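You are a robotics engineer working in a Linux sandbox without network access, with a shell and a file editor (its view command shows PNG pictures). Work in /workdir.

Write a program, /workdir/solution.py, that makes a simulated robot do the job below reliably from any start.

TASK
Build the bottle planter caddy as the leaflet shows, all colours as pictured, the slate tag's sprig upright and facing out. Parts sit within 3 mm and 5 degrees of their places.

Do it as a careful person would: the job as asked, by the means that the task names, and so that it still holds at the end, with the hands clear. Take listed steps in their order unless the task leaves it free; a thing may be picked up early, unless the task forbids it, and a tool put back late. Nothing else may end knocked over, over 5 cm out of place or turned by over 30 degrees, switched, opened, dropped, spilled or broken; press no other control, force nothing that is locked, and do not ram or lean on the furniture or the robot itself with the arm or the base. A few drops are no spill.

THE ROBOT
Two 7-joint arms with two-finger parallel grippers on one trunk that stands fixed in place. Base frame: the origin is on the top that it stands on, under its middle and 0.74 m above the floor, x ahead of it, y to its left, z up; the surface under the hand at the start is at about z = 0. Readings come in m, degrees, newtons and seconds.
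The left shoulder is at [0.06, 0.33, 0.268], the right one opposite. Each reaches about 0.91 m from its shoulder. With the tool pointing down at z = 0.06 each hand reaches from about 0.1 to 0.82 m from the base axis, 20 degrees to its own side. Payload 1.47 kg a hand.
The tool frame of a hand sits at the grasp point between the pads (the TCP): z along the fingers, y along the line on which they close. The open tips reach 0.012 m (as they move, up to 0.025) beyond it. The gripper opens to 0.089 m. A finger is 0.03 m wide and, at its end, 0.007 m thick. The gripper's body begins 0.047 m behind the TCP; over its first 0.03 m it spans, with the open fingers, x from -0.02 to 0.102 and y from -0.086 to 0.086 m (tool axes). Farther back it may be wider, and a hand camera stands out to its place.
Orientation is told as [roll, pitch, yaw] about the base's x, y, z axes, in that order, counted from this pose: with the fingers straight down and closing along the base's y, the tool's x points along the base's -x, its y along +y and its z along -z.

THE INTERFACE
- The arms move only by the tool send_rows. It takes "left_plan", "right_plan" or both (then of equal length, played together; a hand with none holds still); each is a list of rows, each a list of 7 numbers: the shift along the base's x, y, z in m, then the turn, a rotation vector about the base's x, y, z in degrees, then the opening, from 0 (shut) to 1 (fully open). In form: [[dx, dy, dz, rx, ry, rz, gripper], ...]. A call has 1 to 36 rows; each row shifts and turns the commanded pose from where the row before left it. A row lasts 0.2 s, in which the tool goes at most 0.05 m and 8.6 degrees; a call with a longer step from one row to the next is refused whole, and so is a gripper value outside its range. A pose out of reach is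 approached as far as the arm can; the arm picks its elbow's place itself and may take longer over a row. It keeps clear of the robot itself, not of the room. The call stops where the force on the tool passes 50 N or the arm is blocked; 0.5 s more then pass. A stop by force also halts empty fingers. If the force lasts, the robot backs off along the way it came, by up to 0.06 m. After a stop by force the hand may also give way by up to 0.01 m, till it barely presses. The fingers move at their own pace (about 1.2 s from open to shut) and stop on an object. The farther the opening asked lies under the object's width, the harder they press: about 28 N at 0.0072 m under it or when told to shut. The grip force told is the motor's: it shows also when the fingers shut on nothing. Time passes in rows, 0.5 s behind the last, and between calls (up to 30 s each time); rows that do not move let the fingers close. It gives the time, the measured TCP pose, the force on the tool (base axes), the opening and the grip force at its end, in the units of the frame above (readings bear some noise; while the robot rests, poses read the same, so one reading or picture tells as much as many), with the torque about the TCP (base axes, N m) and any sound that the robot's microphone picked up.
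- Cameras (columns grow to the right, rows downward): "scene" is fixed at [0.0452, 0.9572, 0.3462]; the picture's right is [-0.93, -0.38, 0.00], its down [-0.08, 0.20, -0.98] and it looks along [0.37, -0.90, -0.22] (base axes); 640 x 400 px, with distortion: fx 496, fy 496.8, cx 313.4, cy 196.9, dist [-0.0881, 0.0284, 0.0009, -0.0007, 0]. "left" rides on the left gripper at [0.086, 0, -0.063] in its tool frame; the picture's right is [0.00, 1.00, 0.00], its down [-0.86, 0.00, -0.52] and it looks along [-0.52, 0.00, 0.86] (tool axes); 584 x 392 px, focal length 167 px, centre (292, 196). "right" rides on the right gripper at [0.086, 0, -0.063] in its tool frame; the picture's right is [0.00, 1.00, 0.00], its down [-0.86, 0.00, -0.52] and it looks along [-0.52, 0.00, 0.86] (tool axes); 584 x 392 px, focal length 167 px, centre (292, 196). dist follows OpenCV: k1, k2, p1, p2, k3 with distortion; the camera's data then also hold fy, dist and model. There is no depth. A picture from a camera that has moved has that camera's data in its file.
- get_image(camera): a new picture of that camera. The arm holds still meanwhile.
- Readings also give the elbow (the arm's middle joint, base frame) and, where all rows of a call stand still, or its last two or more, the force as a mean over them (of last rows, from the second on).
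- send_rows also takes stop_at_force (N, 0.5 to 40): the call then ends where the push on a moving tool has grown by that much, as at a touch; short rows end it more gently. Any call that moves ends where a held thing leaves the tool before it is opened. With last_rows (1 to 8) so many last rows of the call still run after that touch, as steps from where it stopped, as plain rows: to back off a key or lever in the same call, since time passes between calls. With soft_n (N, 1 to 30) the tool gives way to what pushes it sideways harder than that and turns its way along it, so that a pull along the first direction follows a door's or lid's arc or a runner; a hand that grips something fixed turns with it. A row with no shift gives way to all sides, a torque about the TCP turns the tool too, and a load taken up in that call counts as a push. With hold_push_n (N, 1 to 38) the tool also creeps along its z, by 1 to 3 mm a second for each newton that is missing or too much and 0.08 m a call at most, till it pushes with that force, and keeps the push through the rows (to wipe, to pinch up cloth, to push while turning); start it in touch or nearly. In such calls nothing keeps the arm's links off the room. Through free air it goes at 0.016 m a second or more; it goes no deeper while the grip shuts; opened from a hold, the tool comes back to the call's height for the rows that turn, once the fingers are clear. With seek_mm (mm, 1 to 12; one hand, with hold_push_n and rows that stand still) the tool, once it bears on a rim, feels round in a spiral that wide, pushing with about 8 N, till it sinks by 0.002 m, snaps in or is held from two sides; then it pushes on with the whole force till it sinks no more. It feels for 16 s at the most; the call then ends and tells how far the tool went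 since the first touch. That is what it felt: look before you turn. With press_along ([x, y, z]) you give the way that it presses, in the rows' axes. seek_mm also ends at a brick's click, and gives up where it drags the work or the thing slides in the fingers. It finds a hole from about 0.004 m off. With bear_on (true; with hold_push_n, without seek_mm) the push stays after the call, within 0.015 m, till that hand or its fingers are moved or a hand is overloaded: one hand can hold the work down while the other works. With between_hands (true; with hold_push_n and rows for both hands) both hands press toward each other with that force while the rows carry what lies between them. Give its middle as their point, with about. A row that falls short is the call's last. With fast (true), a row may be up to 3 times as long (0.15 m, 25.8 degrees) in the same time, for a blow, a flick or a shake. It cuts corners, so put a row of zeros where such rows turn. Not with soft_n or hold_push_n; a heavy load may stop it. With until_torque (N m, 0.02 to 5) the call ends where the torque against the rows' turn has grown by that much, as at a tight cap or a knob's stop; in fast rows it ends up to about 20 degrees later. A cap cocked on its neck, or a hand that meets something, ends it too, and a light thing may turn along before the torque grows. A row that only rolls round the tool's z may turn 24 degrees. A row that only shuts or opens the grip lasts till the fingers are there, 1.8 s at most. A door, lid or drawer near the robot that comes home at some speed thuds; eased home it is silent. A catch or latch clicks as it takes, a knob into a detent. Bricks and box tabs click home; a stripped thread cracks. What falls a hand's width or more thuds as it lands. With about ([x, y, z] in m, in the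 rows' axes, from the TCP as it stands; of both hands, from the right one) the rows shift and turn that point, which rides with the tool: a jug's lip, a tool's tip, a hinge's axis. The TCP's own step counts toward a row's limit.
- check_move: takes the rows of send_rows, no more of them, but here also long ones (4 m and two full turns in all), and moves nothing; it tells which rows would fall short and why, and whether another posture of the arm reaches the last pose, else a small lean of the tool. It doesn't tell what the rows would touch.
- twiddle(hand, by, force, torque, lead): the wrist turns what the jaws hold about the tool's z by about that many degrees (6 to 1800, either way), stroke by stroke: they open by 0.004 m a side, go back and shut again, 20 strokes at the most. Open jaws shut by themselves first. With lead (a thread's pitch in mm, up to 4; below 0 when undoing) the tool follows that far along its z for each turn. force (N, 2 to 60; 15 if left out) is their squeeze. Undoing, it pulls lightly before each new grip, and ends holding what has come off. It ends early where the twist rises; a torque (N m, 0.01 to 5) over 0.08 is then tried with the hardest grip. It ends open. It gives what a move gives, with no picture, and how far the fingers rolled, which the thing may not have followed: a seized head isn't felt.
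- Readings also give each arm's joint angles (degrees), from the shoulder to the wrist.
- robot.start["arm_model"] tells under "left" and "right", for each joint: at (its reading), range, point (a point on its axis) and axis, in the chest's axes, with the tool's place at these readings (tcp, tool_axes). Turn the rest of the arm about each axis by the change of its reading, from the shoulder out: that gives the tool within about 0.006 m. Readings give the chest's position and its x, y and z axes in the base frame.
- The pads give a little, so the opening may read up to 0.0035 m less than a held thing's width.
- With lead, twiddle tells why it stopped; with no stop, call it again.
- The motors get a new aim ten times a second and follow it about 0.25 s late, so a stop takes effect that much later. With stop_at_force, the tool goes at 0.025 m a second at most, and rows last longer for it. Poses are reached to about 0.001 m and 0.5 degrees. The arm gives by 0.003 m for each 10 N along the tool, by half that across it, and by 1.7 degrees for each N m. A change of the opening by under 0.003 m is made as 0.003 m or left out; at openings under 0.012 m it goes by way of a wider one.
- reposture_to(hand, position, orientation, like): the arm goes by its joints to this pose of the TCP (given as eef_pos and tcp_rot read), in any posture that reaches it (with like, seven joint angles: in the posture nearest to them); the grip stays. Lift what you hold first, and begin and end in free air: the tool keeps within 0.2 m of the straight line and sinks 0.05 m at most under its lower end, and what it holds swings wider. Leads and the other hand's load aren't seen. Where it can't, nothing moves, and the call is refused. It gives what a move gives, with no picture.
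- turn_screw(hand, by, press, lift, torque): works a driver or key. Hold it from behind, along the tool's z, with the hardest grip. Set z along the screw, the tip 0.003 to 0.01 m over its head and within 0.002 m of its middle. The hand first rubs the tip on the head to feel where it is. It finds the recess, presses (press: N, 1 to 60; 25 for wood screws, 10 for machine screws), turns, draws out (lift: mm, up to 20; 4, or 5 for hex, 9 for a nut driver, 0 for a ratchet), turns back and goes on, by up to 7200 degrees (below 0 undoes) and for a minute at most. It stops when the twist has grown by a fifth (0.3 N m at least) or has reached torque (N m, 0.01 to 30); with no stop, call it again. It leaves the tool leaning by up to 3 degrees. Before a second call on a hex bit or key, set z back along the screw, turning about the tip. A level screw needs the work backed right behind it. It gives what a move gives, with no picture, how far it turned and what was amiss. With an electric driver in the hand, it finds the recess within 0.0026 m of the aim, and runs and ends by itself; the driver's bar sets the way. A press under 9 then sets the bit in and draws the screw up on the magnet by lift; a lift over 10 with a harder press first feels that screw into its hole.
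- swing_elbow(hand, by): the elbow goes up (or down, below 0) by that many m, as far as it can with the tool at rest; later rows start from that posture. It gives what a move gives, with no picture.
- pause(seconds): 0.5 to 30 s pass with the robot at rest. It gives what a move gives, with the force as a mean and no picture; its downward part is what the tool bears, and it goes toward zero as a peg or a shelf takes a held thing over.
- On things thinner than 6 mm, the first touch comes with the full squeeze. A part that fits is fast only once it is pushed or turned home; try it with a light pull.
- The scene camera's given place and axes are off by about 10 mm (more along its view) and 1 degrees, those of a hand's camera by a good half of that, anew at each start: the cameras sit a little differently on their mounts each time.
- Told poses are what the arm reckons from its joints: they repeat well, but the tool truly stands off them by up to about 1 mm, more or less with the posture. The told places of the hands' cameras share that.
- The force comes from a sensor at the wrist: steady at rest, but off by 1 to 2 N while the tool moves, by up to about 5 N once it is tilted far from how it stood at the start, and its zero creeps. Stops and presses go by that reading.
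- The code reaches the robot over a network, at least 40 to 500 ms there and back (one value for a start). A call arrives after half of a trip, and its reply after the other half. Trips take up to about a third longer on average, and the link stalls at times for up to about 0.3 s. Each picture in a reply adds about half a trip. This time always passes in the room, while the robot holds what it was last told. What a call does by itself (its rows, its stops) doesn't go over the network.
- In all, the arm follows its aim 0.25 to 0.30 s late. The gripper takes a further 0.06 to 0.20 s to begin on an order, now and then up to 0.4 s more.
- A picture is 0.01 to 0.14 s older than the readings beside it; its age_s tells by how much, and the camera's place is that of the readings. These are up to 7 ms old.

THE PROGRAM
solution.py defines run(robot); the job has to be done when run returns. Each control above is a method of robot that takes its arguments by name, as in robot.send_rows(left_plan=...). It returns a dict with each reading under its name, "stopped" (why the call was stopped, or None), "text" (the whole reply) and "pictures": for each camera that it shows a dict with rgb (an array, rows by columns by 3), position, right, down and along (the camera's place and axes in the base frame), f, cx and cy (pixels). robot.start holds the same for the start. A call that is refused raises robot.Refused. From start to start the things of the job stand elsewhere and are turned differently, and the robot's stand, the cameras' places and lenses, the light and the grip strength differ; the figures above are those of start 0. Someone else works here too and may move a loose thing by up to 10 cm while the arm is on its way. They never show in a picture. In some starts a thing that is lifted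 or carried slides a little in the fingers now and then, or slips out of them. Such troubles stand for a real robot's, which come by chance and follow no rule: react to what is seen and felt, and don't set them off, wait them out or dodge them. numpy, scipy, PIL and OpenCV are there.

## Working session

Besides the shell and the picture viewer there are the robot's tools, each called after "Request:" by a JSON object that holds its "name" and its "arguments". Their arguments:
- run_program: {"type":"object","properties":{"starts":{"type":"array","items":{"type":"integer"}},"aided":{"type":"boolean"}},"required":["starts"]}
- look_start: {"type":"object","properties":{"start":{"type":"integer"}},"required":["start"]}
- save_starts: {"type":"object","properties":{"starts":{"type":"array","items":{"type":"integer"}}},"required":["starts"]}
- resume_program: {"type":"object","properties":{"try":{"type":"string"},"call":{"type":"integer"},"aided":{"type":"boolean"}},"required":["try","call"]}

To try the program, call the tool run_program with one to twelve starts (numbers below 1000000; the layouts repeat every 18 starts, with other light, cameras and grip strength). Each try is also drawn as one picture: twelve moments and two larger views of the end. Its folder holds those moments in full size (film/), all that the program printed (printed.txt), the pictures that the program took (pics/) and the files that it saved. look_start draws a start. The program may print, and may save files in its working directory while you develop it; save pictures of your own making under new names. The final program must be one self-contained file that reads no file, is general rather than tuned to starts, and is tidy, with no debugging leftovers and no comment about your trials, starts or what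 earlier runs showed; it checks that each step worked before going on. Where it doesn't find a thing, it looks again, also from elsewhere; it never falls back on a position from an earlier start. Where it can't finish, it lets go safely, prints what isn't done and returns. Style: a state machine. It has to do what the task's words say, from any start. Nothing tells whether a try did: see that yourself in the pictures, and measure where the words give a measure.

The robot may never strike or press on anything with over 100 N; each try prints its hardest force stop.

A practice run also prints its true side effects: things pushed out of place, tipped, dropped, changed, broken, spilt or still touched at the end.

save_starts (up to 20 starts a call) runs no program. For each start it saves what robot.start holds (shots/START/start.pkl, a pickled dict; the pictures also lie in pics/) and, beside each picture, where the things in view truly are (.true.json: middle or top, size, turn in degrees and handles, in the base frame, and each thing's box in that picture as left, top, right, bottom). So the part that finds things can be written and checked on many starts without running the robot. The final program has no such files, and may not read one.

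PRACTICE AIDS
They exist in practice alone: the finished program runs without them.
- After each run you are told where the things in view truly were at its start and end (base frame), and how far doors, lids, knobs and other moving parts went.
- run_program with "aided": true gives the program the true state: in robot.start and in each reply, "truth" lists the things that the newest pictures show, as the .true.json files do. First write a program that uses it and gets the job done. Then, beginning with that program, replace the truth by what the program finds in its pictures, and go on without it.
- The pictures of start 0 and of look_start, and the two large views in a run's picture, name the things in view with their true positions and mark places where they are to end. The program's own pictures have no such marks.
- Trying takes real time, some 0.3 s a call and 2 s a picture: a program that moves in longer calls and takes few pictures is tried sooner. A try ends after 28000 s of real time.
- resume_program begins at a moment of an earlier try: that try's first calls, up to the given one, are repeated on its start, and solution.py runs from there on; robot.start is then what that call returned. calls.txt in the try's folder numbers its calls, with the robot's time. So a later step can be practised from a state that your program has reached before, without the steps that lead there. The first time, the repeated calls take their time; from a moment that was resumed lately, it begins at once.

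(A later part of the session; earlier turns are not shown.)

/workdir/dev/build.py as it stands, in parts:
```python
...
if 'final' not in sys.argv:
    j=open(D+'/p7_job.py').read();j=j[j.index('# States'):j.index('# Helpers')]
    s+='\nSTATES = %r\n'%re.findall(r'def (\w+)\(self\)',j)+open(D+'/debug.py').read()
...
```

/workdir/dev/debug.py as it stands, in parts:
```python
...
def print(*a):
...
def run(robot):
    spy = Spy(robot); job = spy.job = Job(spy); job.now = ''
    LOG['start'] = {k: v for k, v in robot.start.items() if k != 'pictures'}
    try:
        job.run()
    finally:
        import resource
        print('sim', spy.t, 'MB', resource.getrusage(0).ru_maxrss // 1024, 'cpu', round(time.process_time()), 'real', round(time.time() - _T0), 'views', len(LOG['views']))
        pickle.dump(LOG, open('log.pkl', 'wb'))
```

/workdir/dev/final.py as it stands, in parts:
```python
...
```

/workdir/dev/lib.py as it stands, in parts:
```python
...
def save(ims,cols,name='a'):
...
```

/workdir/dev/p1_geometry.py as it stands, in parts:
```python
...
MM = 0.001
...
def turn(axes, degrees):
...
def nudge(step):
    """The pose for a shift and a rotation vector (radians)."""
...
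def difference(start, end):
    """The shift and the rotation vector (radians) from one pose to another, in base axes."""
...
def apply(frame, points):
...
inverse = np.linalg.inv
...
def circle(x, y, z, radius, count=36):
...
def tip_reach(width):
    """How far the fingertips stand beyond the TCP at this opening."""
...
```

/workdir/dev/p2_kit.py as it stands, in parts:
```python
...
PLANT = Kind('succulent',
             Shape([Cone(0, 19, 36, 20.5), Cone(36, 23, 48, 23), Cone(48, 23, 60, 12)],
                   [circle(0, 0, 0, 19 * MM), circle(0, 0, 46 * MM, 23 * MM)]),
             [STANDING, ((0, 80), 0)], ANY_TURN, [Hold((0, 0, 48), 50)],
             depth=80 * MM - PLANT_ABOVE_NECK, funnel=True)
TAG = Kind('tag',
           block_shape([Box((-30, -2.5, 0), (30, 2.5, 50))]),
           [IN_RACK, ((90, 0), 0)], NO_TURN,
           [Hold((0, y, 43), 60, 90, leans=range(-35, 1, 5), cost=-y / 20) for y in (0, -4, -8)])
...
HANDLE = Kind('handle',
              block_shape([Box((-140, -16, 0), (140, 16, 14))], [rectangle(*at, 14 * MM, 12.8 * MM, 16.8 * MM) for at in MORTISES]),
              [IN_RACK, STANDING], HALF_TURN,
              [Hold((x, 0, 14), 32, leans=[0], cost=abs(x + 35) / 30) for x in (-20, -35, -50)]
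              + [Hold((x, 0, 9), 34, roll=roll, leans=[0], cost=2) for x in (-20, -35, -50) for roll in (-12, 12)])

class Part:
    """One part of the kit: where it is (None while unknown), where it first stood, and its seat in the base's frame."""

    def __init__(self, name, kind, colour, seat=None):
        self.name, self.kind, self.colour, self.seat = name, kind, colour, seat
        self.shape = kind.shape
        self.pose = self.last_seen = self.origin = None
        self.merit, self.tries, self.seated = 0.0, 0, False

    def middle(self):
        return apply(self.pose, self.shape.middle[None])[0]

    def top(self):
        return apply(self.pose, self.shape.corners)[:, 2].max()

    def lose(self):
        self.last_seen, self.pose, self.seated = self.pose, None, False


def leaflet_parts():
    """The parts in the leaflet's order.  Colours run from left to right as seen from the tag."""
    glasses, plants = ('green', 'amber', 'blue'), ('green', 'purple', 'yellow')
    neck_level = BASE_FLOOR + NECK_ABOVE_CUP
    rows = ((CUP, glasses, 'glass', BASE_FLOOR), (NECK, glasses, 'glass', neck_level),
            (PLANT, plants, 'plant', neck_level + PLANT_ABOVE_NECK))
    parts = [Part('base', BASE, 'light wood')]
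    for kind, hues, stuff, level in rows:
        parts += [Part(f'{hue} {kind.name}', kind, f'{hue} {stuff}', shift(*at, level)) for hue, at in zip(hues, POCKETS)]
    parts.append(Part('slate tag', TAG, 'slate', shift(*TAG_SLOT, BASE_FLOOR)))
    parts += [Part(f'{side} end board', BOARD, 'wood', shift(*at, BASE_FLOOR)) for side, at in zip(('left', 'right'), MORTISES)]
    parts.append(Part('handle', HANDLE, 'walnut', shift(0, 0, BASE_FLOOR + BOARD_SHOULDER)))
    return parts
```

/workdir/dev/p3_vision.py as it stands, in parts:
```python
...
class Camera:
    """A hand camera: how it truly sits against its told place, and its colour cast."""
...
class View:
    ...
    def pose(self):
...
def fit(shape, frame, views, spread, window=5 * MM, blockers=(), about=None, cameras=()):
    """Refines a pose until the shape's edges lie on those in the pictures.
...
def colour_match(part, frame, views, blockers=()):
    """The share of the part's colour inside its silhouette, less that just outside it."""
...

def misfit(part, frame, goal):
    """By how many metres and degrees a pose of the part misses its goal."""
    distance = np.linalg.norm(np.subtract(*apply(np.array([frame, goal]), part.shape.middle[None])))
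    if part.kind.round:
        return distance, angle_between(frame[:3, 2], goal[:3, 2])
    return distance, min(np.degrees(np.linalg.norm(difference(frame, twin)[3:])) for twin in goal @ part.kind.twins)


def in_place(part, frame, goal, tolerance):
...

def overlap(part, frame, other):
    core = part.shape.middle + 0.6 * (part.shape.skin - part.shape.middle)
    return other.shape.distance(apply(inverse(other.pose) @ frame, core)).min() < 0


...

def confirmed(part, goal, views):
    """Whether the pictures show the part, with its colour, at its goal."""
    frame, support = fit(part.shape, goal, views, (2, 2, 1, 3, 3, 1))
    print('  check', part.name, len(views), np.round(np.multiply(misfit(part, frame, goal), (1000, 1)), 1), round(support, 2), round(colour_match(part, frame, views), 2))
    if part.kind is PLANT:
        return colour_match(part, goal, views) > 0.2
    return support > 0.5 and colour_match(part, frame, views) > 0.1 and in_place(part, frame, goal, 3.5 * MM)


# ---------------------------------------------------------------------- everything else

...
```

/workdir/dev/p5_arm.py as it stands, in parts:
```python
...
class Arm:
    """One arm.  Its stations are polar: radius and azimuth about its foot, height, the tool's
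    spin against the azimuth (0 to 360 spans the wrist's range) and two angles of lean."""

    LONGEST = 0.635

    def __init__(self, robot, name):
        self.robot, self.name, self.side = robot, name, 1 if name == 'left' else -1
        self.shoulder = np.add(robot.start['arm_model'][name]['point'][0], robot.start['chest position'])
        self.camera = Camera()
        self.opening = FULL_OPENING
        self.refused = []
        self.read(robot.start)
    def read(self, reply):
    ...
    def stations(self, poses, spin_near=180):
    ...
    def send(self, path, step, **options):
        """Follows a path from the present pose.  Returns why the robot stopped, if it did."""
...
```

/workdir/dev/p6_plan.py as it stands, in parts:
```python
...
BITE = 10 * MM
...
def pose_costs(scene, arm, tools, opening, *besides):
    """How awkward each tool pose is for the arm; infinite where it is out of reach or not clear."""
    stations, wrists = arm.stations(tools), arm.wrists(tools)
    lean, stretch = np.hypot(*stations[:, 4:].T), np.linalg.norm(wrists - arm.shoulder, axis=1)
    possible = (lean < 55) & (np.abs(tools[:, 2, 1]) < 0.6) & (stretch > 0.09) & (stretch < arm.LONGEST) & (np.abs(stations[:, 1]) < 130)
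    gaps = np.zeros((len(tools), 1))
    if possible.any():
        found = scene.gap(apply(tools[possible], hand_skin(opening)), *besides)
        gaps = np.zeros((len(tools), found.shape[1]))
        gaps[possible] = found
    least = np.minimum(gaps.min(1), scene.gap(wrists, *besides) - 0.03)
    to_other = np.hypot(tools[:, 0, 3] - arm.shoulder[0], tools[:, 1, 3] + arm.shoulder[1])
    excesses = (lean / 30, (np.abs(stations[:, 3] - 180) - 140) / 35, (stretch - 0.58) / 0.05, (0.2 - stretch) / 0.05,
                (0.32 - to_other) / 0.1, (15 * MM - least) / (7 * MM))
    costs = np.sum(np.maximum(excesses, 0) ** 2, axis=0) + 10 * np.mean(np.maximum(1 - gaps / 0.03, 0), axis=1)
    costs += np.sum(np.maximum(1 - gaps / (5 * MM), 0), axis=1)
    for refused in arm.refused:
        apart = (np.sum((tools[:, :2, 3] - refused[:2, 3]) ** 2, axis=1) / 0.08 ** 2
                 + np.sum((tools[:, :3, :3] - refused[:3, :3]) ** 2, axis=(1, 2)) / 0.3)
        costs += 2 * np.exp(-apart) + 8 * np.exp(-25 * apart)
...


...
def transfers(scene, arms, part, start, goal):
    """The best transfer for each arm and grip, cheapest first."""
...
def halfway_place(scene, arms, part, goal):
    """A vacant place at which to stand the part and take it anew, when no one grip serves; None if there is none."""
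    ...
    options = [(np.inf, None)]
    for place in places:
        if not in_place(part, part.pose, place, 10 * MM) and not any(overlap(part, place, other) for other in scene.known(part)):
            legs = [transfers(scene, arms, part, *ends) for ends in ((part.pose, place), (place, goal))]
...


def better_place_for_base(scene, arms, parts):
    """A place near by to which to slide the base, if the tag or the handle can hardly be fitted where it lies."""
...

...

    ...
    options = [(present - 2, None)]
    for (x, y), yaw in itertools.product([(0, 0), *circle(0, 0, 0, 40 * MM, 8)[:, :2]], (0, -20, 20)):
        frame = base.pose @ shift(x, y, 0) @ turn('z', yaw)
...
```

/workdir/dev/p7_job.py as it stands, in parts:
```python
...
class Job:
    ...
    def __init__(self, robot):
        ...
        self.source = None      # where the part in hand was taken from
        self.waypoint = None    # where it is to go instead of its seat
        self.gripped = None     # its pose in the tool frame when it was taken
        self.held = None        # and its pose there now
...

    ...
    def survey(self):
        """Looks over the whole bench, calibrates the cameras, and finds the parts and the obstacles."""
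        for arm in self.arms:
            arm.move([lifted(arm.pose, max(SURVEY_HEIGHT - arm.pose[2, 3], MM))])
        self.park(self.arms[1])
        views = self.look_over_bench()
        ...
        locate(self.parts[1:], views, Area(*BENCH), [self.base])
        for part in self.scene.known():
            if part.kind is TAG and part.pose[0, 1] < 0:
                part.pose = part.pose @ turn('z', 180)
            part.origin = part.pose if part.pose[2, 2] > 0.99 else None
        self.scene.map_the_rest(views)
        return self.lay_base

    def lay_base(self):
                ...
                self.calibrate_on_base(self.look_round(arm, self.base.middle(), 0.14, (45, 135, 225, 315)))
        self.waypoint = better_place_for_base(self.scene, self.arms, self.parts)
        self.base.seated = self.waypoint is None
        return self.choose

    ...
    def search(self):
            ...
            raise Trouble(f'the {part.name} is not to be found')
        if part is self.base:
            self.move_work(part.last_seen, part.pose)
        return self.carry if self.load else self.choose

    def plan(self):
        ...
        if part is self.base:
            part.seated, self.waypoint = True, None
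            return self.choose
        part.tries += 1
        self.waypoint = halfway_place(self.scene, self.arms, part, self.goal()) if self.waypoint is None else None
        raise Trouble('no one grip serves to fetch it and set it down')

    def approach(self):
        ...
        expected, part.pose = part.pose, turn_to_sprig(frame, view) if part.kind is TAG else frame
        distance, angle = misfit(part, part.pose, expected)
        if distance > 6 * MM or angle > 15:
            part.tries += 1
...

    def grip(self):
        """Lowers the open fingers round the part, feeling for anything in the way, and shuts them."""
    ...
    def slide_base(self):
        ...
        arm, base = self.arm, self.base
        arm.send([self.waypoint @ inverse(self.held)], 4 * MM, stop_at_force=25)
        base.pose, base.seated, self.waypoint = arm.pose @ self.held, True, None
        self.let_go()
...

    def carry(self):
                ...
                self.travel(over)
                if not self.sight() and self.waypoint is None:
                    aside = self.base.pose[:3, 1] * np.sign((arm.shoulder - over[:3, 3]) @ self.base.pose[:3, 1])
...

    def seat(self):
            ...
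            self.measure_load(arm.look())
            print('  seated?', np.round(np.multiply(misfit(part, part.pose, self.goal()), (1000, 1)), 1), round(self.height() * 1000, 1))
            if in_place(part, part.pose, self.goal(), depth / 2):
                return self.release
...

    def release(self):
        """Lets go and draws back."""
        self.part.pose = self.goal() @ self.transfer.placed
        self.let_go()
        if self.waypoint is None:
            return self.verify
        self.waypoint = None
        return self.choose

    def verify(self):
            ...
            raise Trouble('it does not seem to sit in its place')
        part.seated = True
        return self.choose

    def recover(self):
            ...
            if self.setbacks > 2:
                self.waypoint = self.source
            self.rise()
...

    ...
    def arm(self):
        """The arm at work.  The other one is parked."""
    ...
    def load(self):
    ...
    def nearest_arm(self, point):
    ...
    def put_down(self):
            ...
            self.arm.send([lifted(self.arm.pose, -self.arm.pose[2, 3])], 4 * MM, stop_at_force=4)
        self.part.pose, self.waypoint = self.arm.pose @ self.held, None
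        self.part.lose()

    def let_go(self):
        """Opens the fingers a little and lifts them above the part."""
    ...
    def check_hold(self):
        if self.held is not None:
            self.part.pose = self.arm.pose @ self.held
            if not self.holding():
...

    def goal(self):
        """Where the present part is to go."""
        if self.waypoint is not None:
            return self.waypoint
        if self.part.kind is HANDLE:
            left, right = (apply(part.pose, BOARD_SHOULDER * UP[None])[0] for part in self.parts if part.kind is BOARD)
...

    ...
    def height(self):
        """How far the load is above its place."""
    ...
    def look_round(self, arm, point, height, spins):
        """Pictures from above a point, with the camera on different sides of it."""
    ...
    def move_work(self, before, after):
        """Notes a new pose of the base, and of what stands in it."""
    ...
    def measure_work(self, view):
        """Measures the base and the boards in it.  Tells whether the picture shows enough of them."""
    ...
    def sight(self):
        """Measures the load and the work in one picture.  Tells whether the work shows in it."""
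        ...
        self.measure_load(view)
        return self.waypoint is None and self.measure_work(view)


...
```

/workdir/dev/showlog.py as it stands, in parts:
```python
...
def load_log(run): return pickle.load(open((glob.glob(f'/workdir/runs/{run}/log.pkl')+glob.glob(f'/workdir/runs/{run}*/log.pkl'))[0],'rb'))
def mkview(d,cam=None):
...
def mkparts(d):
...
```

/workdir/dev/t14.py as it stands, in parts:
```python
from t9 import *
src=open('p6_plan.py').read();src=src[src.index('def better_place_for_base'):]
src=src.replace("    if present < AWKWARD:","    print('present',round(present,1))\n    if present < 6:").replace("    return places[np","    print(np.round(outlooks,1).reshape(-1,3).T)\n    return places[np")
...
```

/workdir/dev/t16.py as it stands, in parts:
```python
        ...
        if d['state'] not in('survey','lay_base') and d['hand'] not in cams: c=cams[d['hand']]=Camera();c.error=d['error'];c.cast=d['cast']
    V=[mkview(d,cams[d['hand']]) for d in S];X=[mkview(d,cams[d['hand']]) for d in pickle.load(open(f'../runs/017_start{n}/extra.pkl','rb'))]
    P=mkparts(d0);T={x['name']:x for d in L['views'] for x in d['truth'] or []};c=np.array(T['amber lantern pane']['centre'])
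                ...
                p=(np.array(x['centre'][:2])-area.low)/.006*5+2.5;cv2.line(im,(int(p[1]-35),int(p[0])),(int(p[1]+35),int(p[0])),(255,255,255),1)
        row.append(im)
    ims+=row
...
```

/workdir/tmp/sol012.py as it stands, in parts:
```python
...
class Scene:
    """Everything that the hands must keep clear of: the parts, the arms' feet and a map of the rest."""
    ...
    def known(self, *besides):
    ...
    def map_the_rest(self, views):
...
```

View /workdir/tmp/a.png

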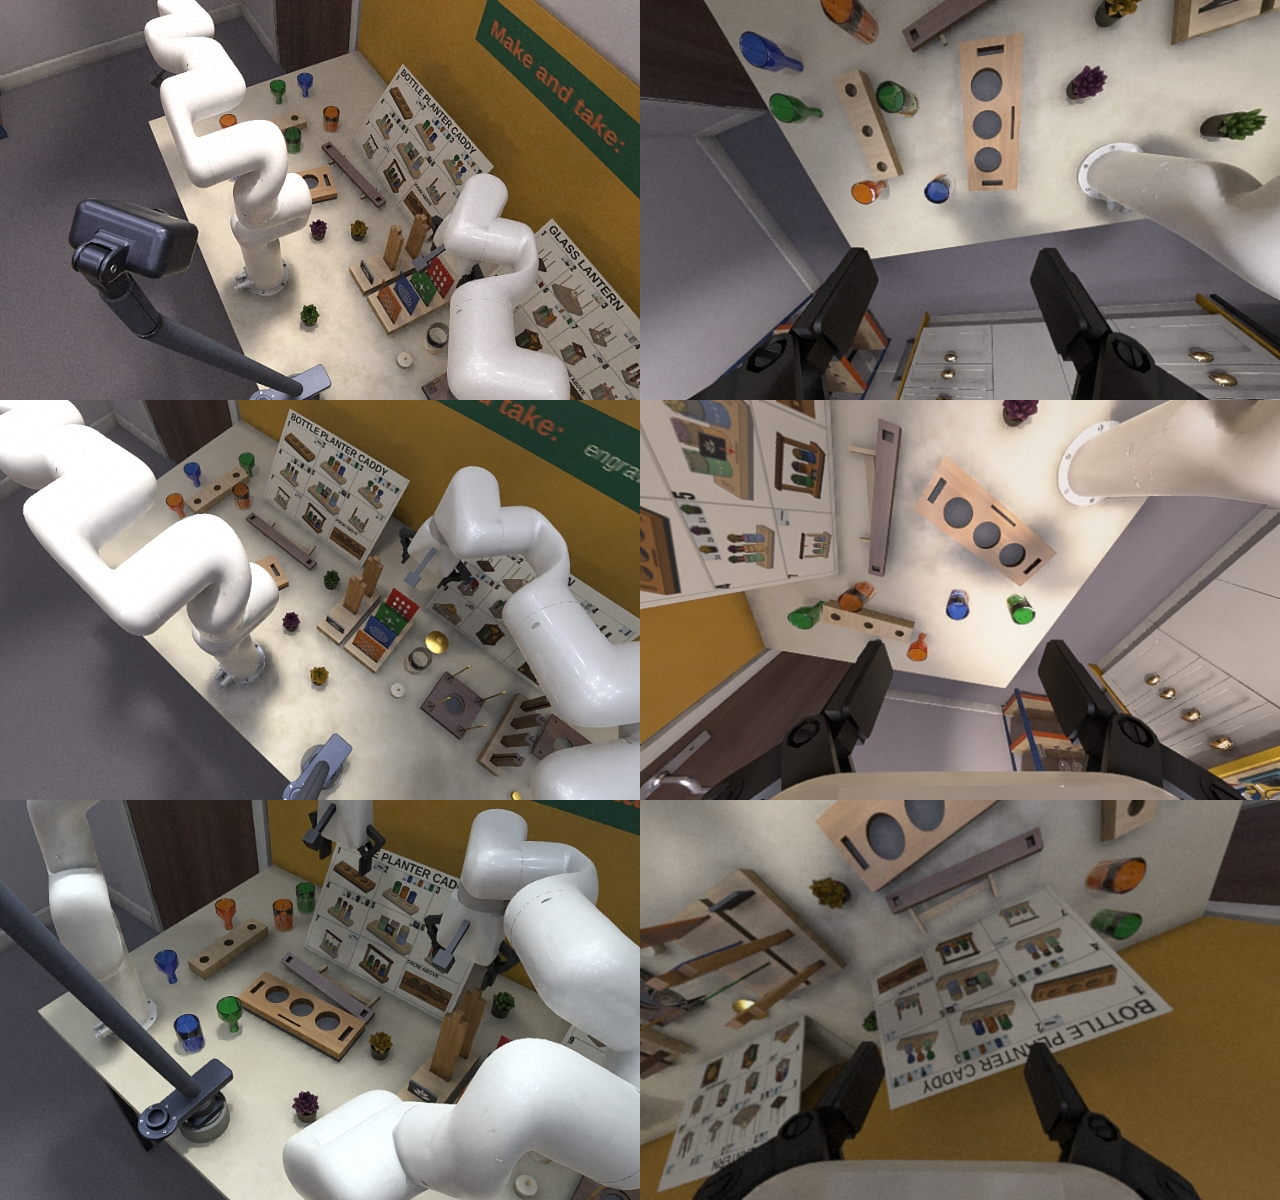

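```bash
cd /workdir/dev; python3 - <<'E'
s=open('t16.py').read()
s=s.replace("    V=[mkview","""    import re
    line=[l for l in open(f'../runs/016_start{n}/log.txt') if 'cams' in l][-1]
    for h,t in zip(('left','right'),re.findall(r'array\\(\\[([^]]*)\\]',line)):
        if h not in cams: cams[h]=Camera();cams[h].error=nudge(np.array(t.split(','),float)/([1e3]*3+[57.3]*3))
    V=[mkview""")
open('t16.py','w').write(s)
E
python3 t16.py && echo ok
```

```text
Traceback (most recent call last):
  File "/workdir/dev/t16.py", line 24, in <module>
    montage(ims,5)
    ~~~~~~~^^^^^^^
  File "/workdir/dev/showlog.py", line 24, in montage
    cv2.imwrite('/workdir/tmp/a.png',np.vstack([np.hstack(ims[i:i+cols]) for i in range(0,len(ims),cols)])[...,::-1])
                                     ~~~~~~~~~^^^^^^^^^^^^^^^^^^^^^^^^^^^^^^^^^^^^^^^^^^^^^^^^^^^^^^^^^^^^
ValueError: all the input array dimensions except for the concatenation axis must match exactly, but along dimension 1, the array at index 0 has size 1525 and the array at index 1 has size 1500
```

```bash
cd /workdir/dev; sed -i 's/        row.append(im)/        row.append(im[:265,:300])/' t16.py; python3 t16.py && echo ok
```

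```text
ok
```

View /workdir/tmp/a.png

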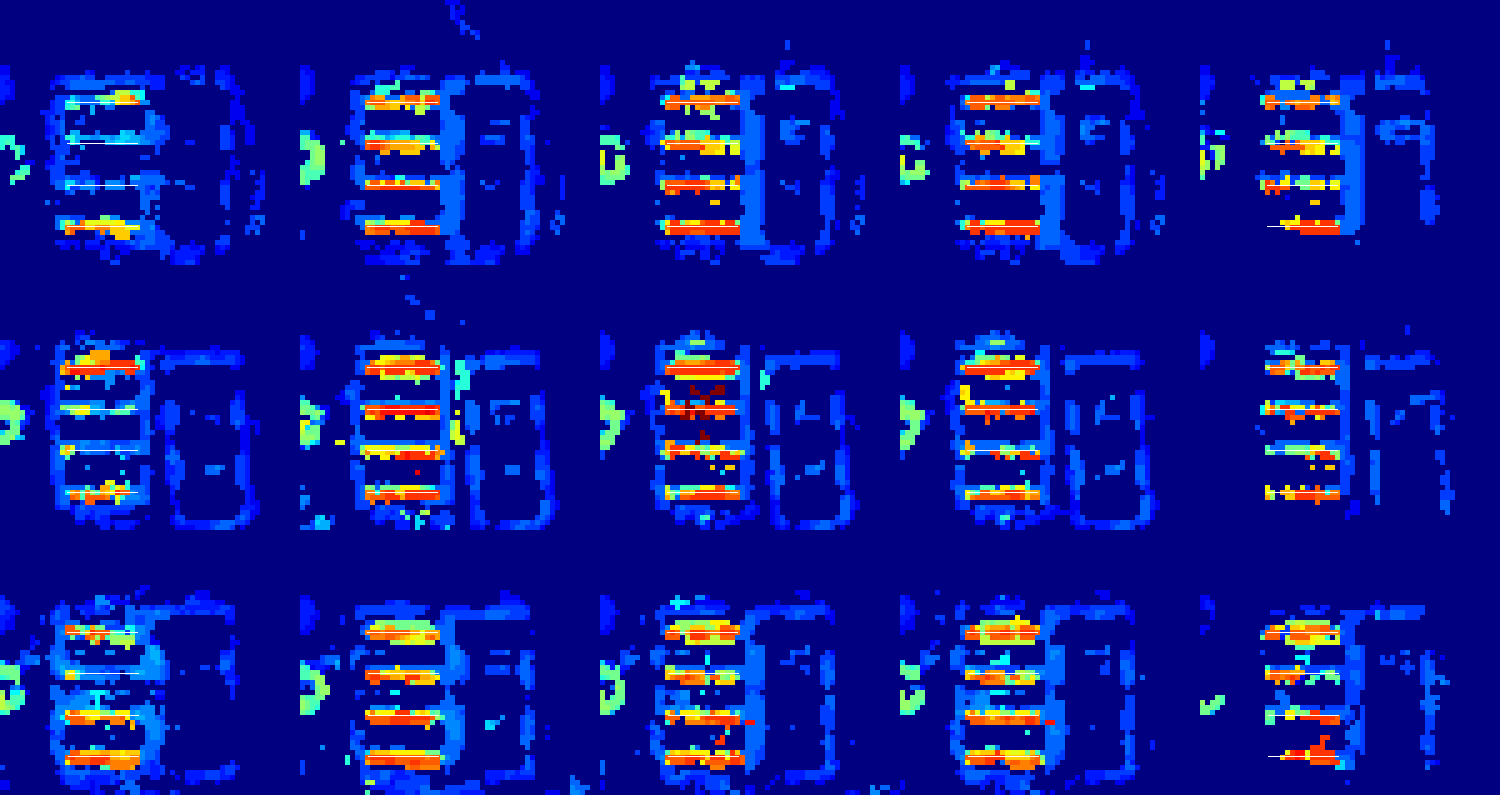

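```bash
cd /workdir/dev; cat > t17.py <<'E'
from final import *
import collections
R=collections.defaultdict(list)
for f in sorted(glob.glob('/workdir/runs/016*/log.pkl')+glob.glob('/workdir/runs/012*/log.pkl')):
    L=pickle.load(open(f,'rb'))
    for i,d in enumerate(L['views']):
        if d['state'] not in('verify','release') or d['poses'][0] is None: continue
        P=mkparts(d);k=d['part'];v=mkview(d)
        def ev(p,g):
            fr,s=fit(p.shape,g,[v],(2,2,1,3,3,1));return s,colour_match(p,g,[v]),*np.multiply(misfit(p,fr,g),(1e3,1))
        p=P[k]
        if p.pose is None: continue
        r=ev(p,p.pose);R[p.kind.name,'+'].append(r)
        if p.kind is HANDLE: print(f[14:25],i,np.round(r,2))
        for j in {1:[2,4],2:[3,5],3:[6],4:[5,7],5:[6,8],6:[9],8:[10],7:[11],9:[12],11:[13],12:[13]}.get(k,[]):
            R[P[j].kind.name,'-'].append(ev(P[j],P[0].pose@P[j].seat))
for k in sorted(R):
    a=np.array(R[k]);print(k,len(a),'support',np.nanpercentile(a[:,0],[0,10,50,90,100]).round(2).tolist(),'colour',np.percentile(a[:,1],[0,10,50,90,100]).round(2).tolist(),'misfit',a[:,2:].max(0))
E
python3 t17.py
```

```text
012_start0/ 131 [0.8 0.7 0.5 0.6]
012_start11 209 [0.9 0.8 0.7 0.3]
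012_start2/ 130 [0.2 0.6 1.2 2.1]
012_start4/ 113 [0.8 0.7 0.8 0.5]
012_start5/ 137 [0.7 0.6 0.4 0.7]
016_start12 212 [0.8 0.8 1.1 2.4]
016_start13 121 [0.7 0.7 0.8 0.8]
016_start6/ 137 [0.8 0.7 0.9 0.6]
016_start7/ 134 [0.8 0.7 1.1 0.7]
('cup', '+') 36 support [0.61, 0.65, 0.72, 0.79, 0.85] colour [0.05, 0.2, 0.32, 0.37, 0.45] misfit [1.7 1.4]
('cup', '-') 24 support [0.13, 0.15, 0.19, 0.27, 0.27] colour [-0.01, -0.0, 0.0, 0.01, 0.01] misfit [1.6 4. ]
('end board', '+') 18 support [0.45, 0.73, 0.85, 0.93, 0.96] colour [0.47, 0.5, 0.6, 0.71, 0.72] misfit [1.6 1.2]
('end board', '-') 23 support [0.07, 0.09, 0.19, 0.24, 0.34] colour [-0.05, -0.04, 0.0, 0.06, 0.09] misfit [1.7 3.4]
('handle', '+') 9 support [0.24, 0.62, 0.77, 0.84, 0.86] colour [0.63, 0.64, 0.7, 0.76, 0.8] misfit [1.2 2.4]
('handle', '-') 18 support [0.07, 0.21, 0.26, 0.42, 0.43] colour [-0.03, -0.0, 0.02, 0.06, 0.11] misfit [1.9 2.4]
('neck', '+') 36 support [0.63, 0.7, 0.82, 0.89, 0.92] colour [0.23, 0.27, 0.38, 0.47, 0.53] misfit [2.4 2.1]
('neck', '-') 60 support [0.11, 0.17, 0.23, 0.3, 0.46] colour [0.04, 0.13, 0.24, 0.3, 0.36] misfit [1.9 2.3]
('succulent', '+') 35 support [0.32, 0.43, 0.51, 0.62, 0.68] colour [0.18, 0.38, 0.5, 0.57, 0.75] misfit [1.7 3.5]
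('succulent', '-') 36 support [0.26, 0.3, 0.38, 0.5, 0.64] colour [-0.01, -0.0, 0.0, 0.05, 0.13] misfit [2.4 3.8]
('tag', '+') 9 support [0.82, 0.85, 0.9, 0.95, 0.96] colour [0.23, 0.4, 0.52, 0.58, 0.59] misfit [1.6 1.6]
('tag', '-') 12 support [0.29, 0.32, 0.39, 0.45, 0.64] colour [-0.2, -0.01, 0.02, 0.09, 0.1] misfit [2.1 2. ]
```

```bash
cd /workdir/dev; python3 - <<'E'
s=open('p3_vision.py').read()
old=s[s.index("def misfit("):s.index("def overlap(")]
s=s.replace(old,'''def misfit(part, frame, goal):
    """How far the part's farthest point is from where it would be at the goal."""
    points = part.shape.corners * (0, 0, 1) if part.kind.round else part.shape.corners
    return np.linalg.norm(apply(frame, points) - apply(goal @ part.kind.twins, points), axis=-1).max(1).min()


''')
old=s[s.index("def confirmed("):s.index("# ---------------------------------------------------------------------- everything else")]
s=s.replace(old,'''def confirmed(part, goal, views):
    """Whether the pictures show the part at its goal.  A succulent has few edges and is told by its colour."""
    frame, support = fit(part.shape, goal, views, (2, 2, 1, 3, 3, 1))
    colour = colour_match(part, goal, views)
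    print('  check', part.name, len(views), round(1000 * misfit(part, frame, goal), 1), round(support, 2), round(colour, 2))
    return colour > 0.16 if part.kind is PLANT else colour > 0.02 and support > 0.55 and misfit(part, frame, goal) < 6 * MM


''')
open('p3_vision.py','w').write(s)

s=open('p2_kit.py').read()
old=s[s.index("class Part:"):s.index("def leaflet_parts")]
s=s.replace(old,'''class Part:
    """One part of the kit, with its seat in the base's frame."""

    def __init__(self, name, kind, colour, seat=None):
        self.name, self.kind, self.colour, self.seat = name, kind, colour, seat
        self.shape = kind.shape
        self.pose = None        # where it is, if that is known
        self.last_seen = None   # where it was when it was lost
        self.origin = None      # where it stood at first
        self.waypoint = None    # where it is to go before it goes to its seat
        self.merit = 0.0        # how well the pictures showed it at first
        self.tries, self.seated = 0, False

    def middle(self):
        return apply(self.pose, self.shape.middle[None])[0]

    def top(self):
        return apply(self.pose, self.shape.corners)[:, 2].max()

    def lose(self):
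        self.last_seen, self.pose, self.waypoint, self.seated = self.pose, None, None, False


''')
open('p2_kit.py','w').write(s)

s=open('p6_plan.py').read()
s=s.replace("if not in_place(part, part.pose, place, 10 * MM) and","if misfit(part, part.pose, place) > 10 * MM and")
s=s.replace('''    possible = (lean < 55) & (np.abs(tools[:, 2, 1]) < 0.6) & (stretch > 0.09) & (stretch < arm.LONGEST) & (np.abs(stations[:, 1]) < 130)
''','''    to_other = np.hypot(tools[:, 0, 3] - arm.shoulder[0], tools[:, 1, 3] + arm.shoulder[1])
    possible = ((lean < 55) & (np.abs(tools[:, 2, 1]) < 0.6) & (np.abs(stations[:, 1]) < 130)
                & (stretch > arm.SHORTEST) & (stretch < arm.LONGEST) & (to_other > 0.2))
''')
s=s.replace('''- 0.03)
    to_other = np.hypot(tools[:, 0, 3] - arm.shoulder[0], tools[:, 1, 3] + arm.shoulder[1])
''','''- 0.03)
''')
s=s.replace('''    for (x, y), yaw in itertools.product([(0, 0), *circle(0, 0, 0, 40 * MM, 8)[:, :2]], (0, -20, 20)):''','''    for (x, y), yaw in itertools.product([(0, 0), *circle(0, 0, 0, 45 * MM, 12)[:, :2]], (0, -14, 14, -27, 27)):''')
open('p6_plan.py','w').write(s)
s=open('p5_arm.py').read()
s=s.replace("    LONGEST = 0.635","    SHORTEST, LONGEST = 0.097, 0.635")
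open('p5_arm.py','w').write(s)

s=open('p7_job.py').read()
s=s.replace("        self.waypoint = None    # where it is to go instead of its seat\n","")
s=s.replace('''        for part in self.scene.known():
            if part.kind is TAG and part.pose[0, 1] < 0:
                part.pose = part.pose @ turn('z', 180)
            part.origin = part.pose if part.pose[2, 2] > 0.99 else None
''','''        for part in self.scene.known():
            if part.kind is TAG:
                part.pose = part.pose @ turn('z', 180 * (part.pose[0, 1] < 0))
                views += self.look_round(self.nearest_arm(part.middle()), part.middle(), 0.33, range(30, 360, 60))
            part.origin = part.pose if part.pose[2, 2] > 0.99 else None
''')
s=s.replace('''        """Looks over the whole bench, calibrates the cameras, and finds the parts and the obstacles."""''','''        """Looks over the whole bench, calibrates the cameras, and finds the parts and the obstacles.

        The tag stands in the tightest spot, so its surroundings are looked at from all sides.
        """''')
s=s.replace('''        self.waypoint = better_place_for_base(self.scene, self.arms, self.parts)
        self.base.seated = self.waypoint is None
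''','''        self.base.waypoint = better_place_for_base(self.scene, self.arms, self.parts)
        self.base.seated = self.base.waypoint is None
''')
s=s.replace('''        if part is self.base:
            self.move_work(part.last_seen, part.pose)
        return self.carry if self.load else self.choose
''','''        if part is self.base:
            self.move_work(part.last_seen, part.pose)
        return self.carry if self.load else self.lay_base if self.part is self.base else self.choose
''')
s=s.replace("part.seated, self.waypoint = True, None","part.seated = True")
s=s.replace("self.waypoint = halfway_place(self.scene, self.arms, part, self.goal()) if self.waypoint is None else None","part.waypoint = halfway_place(self.scene, self.arms, part, self.goal()) if part.waypoint is None else None")
s=s.replace('''        distance, angle = misfit(part, part.pose, expected)
        if distance > 6 * MM or angle > 15:''','''        if misfit(part, part.pose, expected) > 8 * MM:''')
s=s.replace("arm.send([self.waypoint @ inverse(self.held)]","arm.send([base.waypoint @ inverse(self.held)]")
s=s.replace("base.pose, base.seated, self.waypoint = arm.pose @ self.held, True, None","base.pose, base.seated = arm.pose @ self.held, True")
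s=s.replace("if not self.sight() and self.waypoint is None:","if not self.sight() and part.waypoint is None:")
s=s.replace("""np.round(np.multiply(misfit(part, part.pose, self.goal()), (1000, 1)), 1), round(self.height() * 1000, 1))
            if in_place(part, part.pose, self.goal(), depth / 2):""","""round(misfit(part, part.pose, self.goal()) * 1000, 1), round(self.height() * 1000, 1))
            if misfit(part, part.pose, self.goal()) < depth / 2:""")
s=s.replace('''        self.part.pose = self.goal() @ self.transfer.placed
        self.let_go()
        if self.waypoint is None:
            return self.verify
        self.waypoint = None
        return self.choose
''','''        part, next_state = self.part, self.verify if self.part.waypoint is None else self.choose
        part.pose, part.waypoint = self.goal() @ self.transfer.placed, None
        self.let_go()
        return next_state
''')
s=s.replace("                self.waypoint = self.source","                self.part.waypoint = self.source")
s=s.replace("self.part.pose, self.waypoint = self.arm.pose @ self.held, None","self.part.pose = self.arm.pose @ self.held")
s=s.replace('''        if self.waypoint is not None:
            return self.waypoint
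''','''        if self.part.waypoint is not None:
            return self.part.waypoint
''')
s=s.replace("return self.waypoint is None and self.measure_work(view)","return self.part.waypoint is None and self.measure_work(view)")
assert 'self.waypoint' not in s
open('p7_job.py','w').write(s)
E
cat > t18.py <<'E'
from final import *
import time,re,os
class R: pass
def setup(n,extra=True):
    L=load_log(n);S=[d for d in L['views'] if d['state']=='survey'];d0=[d for d in L['views'] if d['state']=='lay_base'][0]
    r=R();r.start=L['start'];arms=[Arm(r,'left'),Arm(r,'right')];P=mkparts(d0);sc=Scene(P,[a.shoulder[:2] for a in arms])
    if P[10].pose[0,1]<0: P[10].pose=P[10].pose@turn('z',180)
    f=f'../runs/017_{n[4:]}/extra.pkl';cache=f'../tmp/gaps_{n}.npy'
    if n[:3]=='016' and os.path.exists(f):
        if not os.path.exists(cache):
            line=[l for l in open(f'../runs/{n}/log.txt') if 'cams' in l][-1];cams={}
            for h,t in zip(('left','right'),re.findall(r'array\(\[([^]]*)\]',line)): cams[h]=Camera();cams[h].error=nudge(np.array(t.split(','),float)/([1e3]*3+[57.3]*3))
            sc.map_the_rest([mkview(d,cams[d['hand']]) for d in S+pickle.load(open(f,'rb'))[:6]]);np.save(cache,sc.gaps)
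        sc.gaps=np.load(cache)
    else: sc.gaps=np.float32(L['gaps'])
    return arms,P,sc
def show(arms,P,sc,frame,k=10,top=4):
    P=[copy.copy(p) for p in P];sc=copy.copy(sc);sc.parts=P;P[0].pose=frame
    for p in P[1:k]: p.pose=frame@p.seat
    p=P[k];goal=frame@p.seat
    for t in transfers(sc,arms,p,p.pose,goal)[:top]:
        a=t.arm;s=a.stations(np.array([p.pose@t.taken@t.grip.tool,goal@t.placed@t.grip.tool]))
        print('     ',a.name,'%.1f open %.0f off %.0f lean %.0f'%(t.cost,t.grip.opening*1e3,1e3*apply(t.grip.tool,np.array([[0,0,tip_reach(t.grip.width)-BITE]]))[0,1],np.hypot(*s[0,4:])),'r %.0f/%.0f spin %.0f/%.0f'%(*s[:,0]*1e3,*s[:,3]))
if __name__=='__main__':
  for n in sys.argv[1:]:
    arms,P,sc=setup(n);print(n);show(arms,P,sc,P[0].pose);t0=time.time();f=better_place_for_base(sc,arms,P)
    print('  ->',None if f is None else difference(P[0].pose,f)*([1e3]*3+[57.3]*3),'%.0fs'%(time.time()-t0))
    if f is not None: show(arms,P,sc,f)
E
(python3 t18.py 016_start16 016_start6 > ../tmp/o1.txt 2>&1 &) ; python3 t18.py 016_start12 016_start13 016_start7; sleep 10; cat ../tmp/o1.txt
```

```text
016_start12
      left 5.6 open 76 off -8 lean 30 r 667/364 spin 71/62
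      left 6.0 open 67 off -8 lean 30 r 667/364 spin 71/62
      left 6.0 open 67 off -8 lean 25 r 667/365 spin 71/62
      left 6.0 open 76 off -8 lean 25 r 667/365 spin 71/62
  -> [-40.9  18.8   0.1  -0.    0.  -14. ] 8s
      left 5.6 open 76 off -8 lean 30 r 667/316 spin 71/51
      left 6.0 open 67 off -8 lean 25 r 667/317 spin 71/51
      left 6.1 open 76 off -8 lean 25 r 667/317 spin 71/51
      left 6.1 open 67 off -8 lean 30 r 667/316 spin 71/51
016_start13
      left 18.8 open 67 off -8 lean 0 r 483/225 spin 64/30
      right 18.8 open 67 off -8 lean 0 r 344/571 spin 319/287
      left 20.8 open 67 off -4 lean 0 r 485/228 spin 63/29
      right 20.8 open 67 off -4 lean 0 r 347/572 spin 320/287
  -> None 8s
016_start7
      right 6.6 open 76 off -8 lean 30 r 321/575 spin 314/290
      right 6.7 open 76 off -8 lean 25 r 321/575 spin 314/290
      right 6.9 open 67 off -8 lean 30 r 321/575 spin 314/290
      right 7.1 open 67 off -8 lean 35 r 320/575 spin 314/290
  -> None 1s
016_start16
      left 20.6 open 67 off -8 lean 0 r 262/168 spin 29/27
      left 22.2 open 76 off -8 lean 0 r 262/168 spin 29/27
      left 24.6 open 67 off -4 lean 0 r 265/172 spin 29/26
      left 26.8 open 76 off -4 lean 0 r 265/172 spin 29/26
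  -> [15.8 42.1  0.   0.1 -0.  27. ] 15s
      left 7.9 open 67 off -8 lean 10 r 260/221 spin 30/53
      right 8.6 open 76 off -8 lean 35 r 575/823 spin 293/18
      left 8.6 open 67 off -8 lean 15 r 259/221 spin 30/54
      right 8.7 open 76 off -4 lean 35 r 577/827 spin 293/18
016_start6
      right 10.0 open 76 off -8 lean 35 r 574/835 spin 292/359
      right 10.5 open 67 off -8 lean 35 r 574/835 spin 292/359
      left 10.5 open 67 off -8 lean 15 r 258/223 spin 30/31
      left 10.6 open 76 off -8 lean 15 r 258/223 spin 30/31
  -> [ 9.1 44.1 -0.   0.   0.  14. ] 15s
      left 7.4 open 67 off -8 lean 15 r 258/269 spin 30/42
      left 7.5 open 76 off -8 lean 15 r 258/269 spin 30/42
      left 7.9 open 76 off -8 lean 20 r 258/269 spin 30/42
      left 8.3 open 67 off -8 lean 20 r 258/269 spin 30/42
```

```bash
cd /workdir/dev; ls; wc -l p*.py; cat build.py; ls ../runs | tail -20
```

```text
ba.py
build.py
colstat.py
colstat2.py
colstat3.py
crops.py
debug.py
exp.py
final.py
lay2.py
lib.py
mkcal.py
p1_geometry.py
p2_kit.py
p3_vision.py
p4_scene.py
p5_arm.py
p6_plan.py
p7_job.py
showlog.py
showsurvey.py
sl.sh
survey_exp.py
t1.py
t10.py
t11.py
t12.py
t13.py
t14.py
t15.py
t16.py
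t17.py
t18.py
t2.py
t3.py
t4.py
t5.py
t6.py
t7.py
t8.py
t9.py
timeline.py
x1.py
x2.py
x3.py
  197 p1_geometry.py
  139 p2_kit.py
  470 p3_vision.py
   54 p4_scene.py
  161 p5_arm.py
  129 p6_plan.py
  451 p7_job.py
 1601 total
import glob,sys,re,os
D=os.path.dirname(os.path.abspath(__file__))
s=''.join(open(f).read() for f in sorted(glob.glob(D+'/p[0-9]_*.py')))
if 'final' not in sys.argv:
    j=open(D+'/p7_job.py').read();j=j[j.index('# States'):j.index('# Helpers')]
    s+='\nSTATES = %r\n'%re.findall(r'def (\w+)\(self\)',j)+open(D+'/debug.py').read()
compile(s,'solution.py','exec');open(D+'/../solution.py','w').write(s);print(len(s.split('\n')),'lines')
011_start7
012_start0
012_start11
012_start13
012_start14
012_start2
012_start4
012_start5
012_start7
013_start5
014_start5
015_start0
016_start12
016_start13
016_start16
016_start6
016_start7
017_start12
017_start13
017_start16
```

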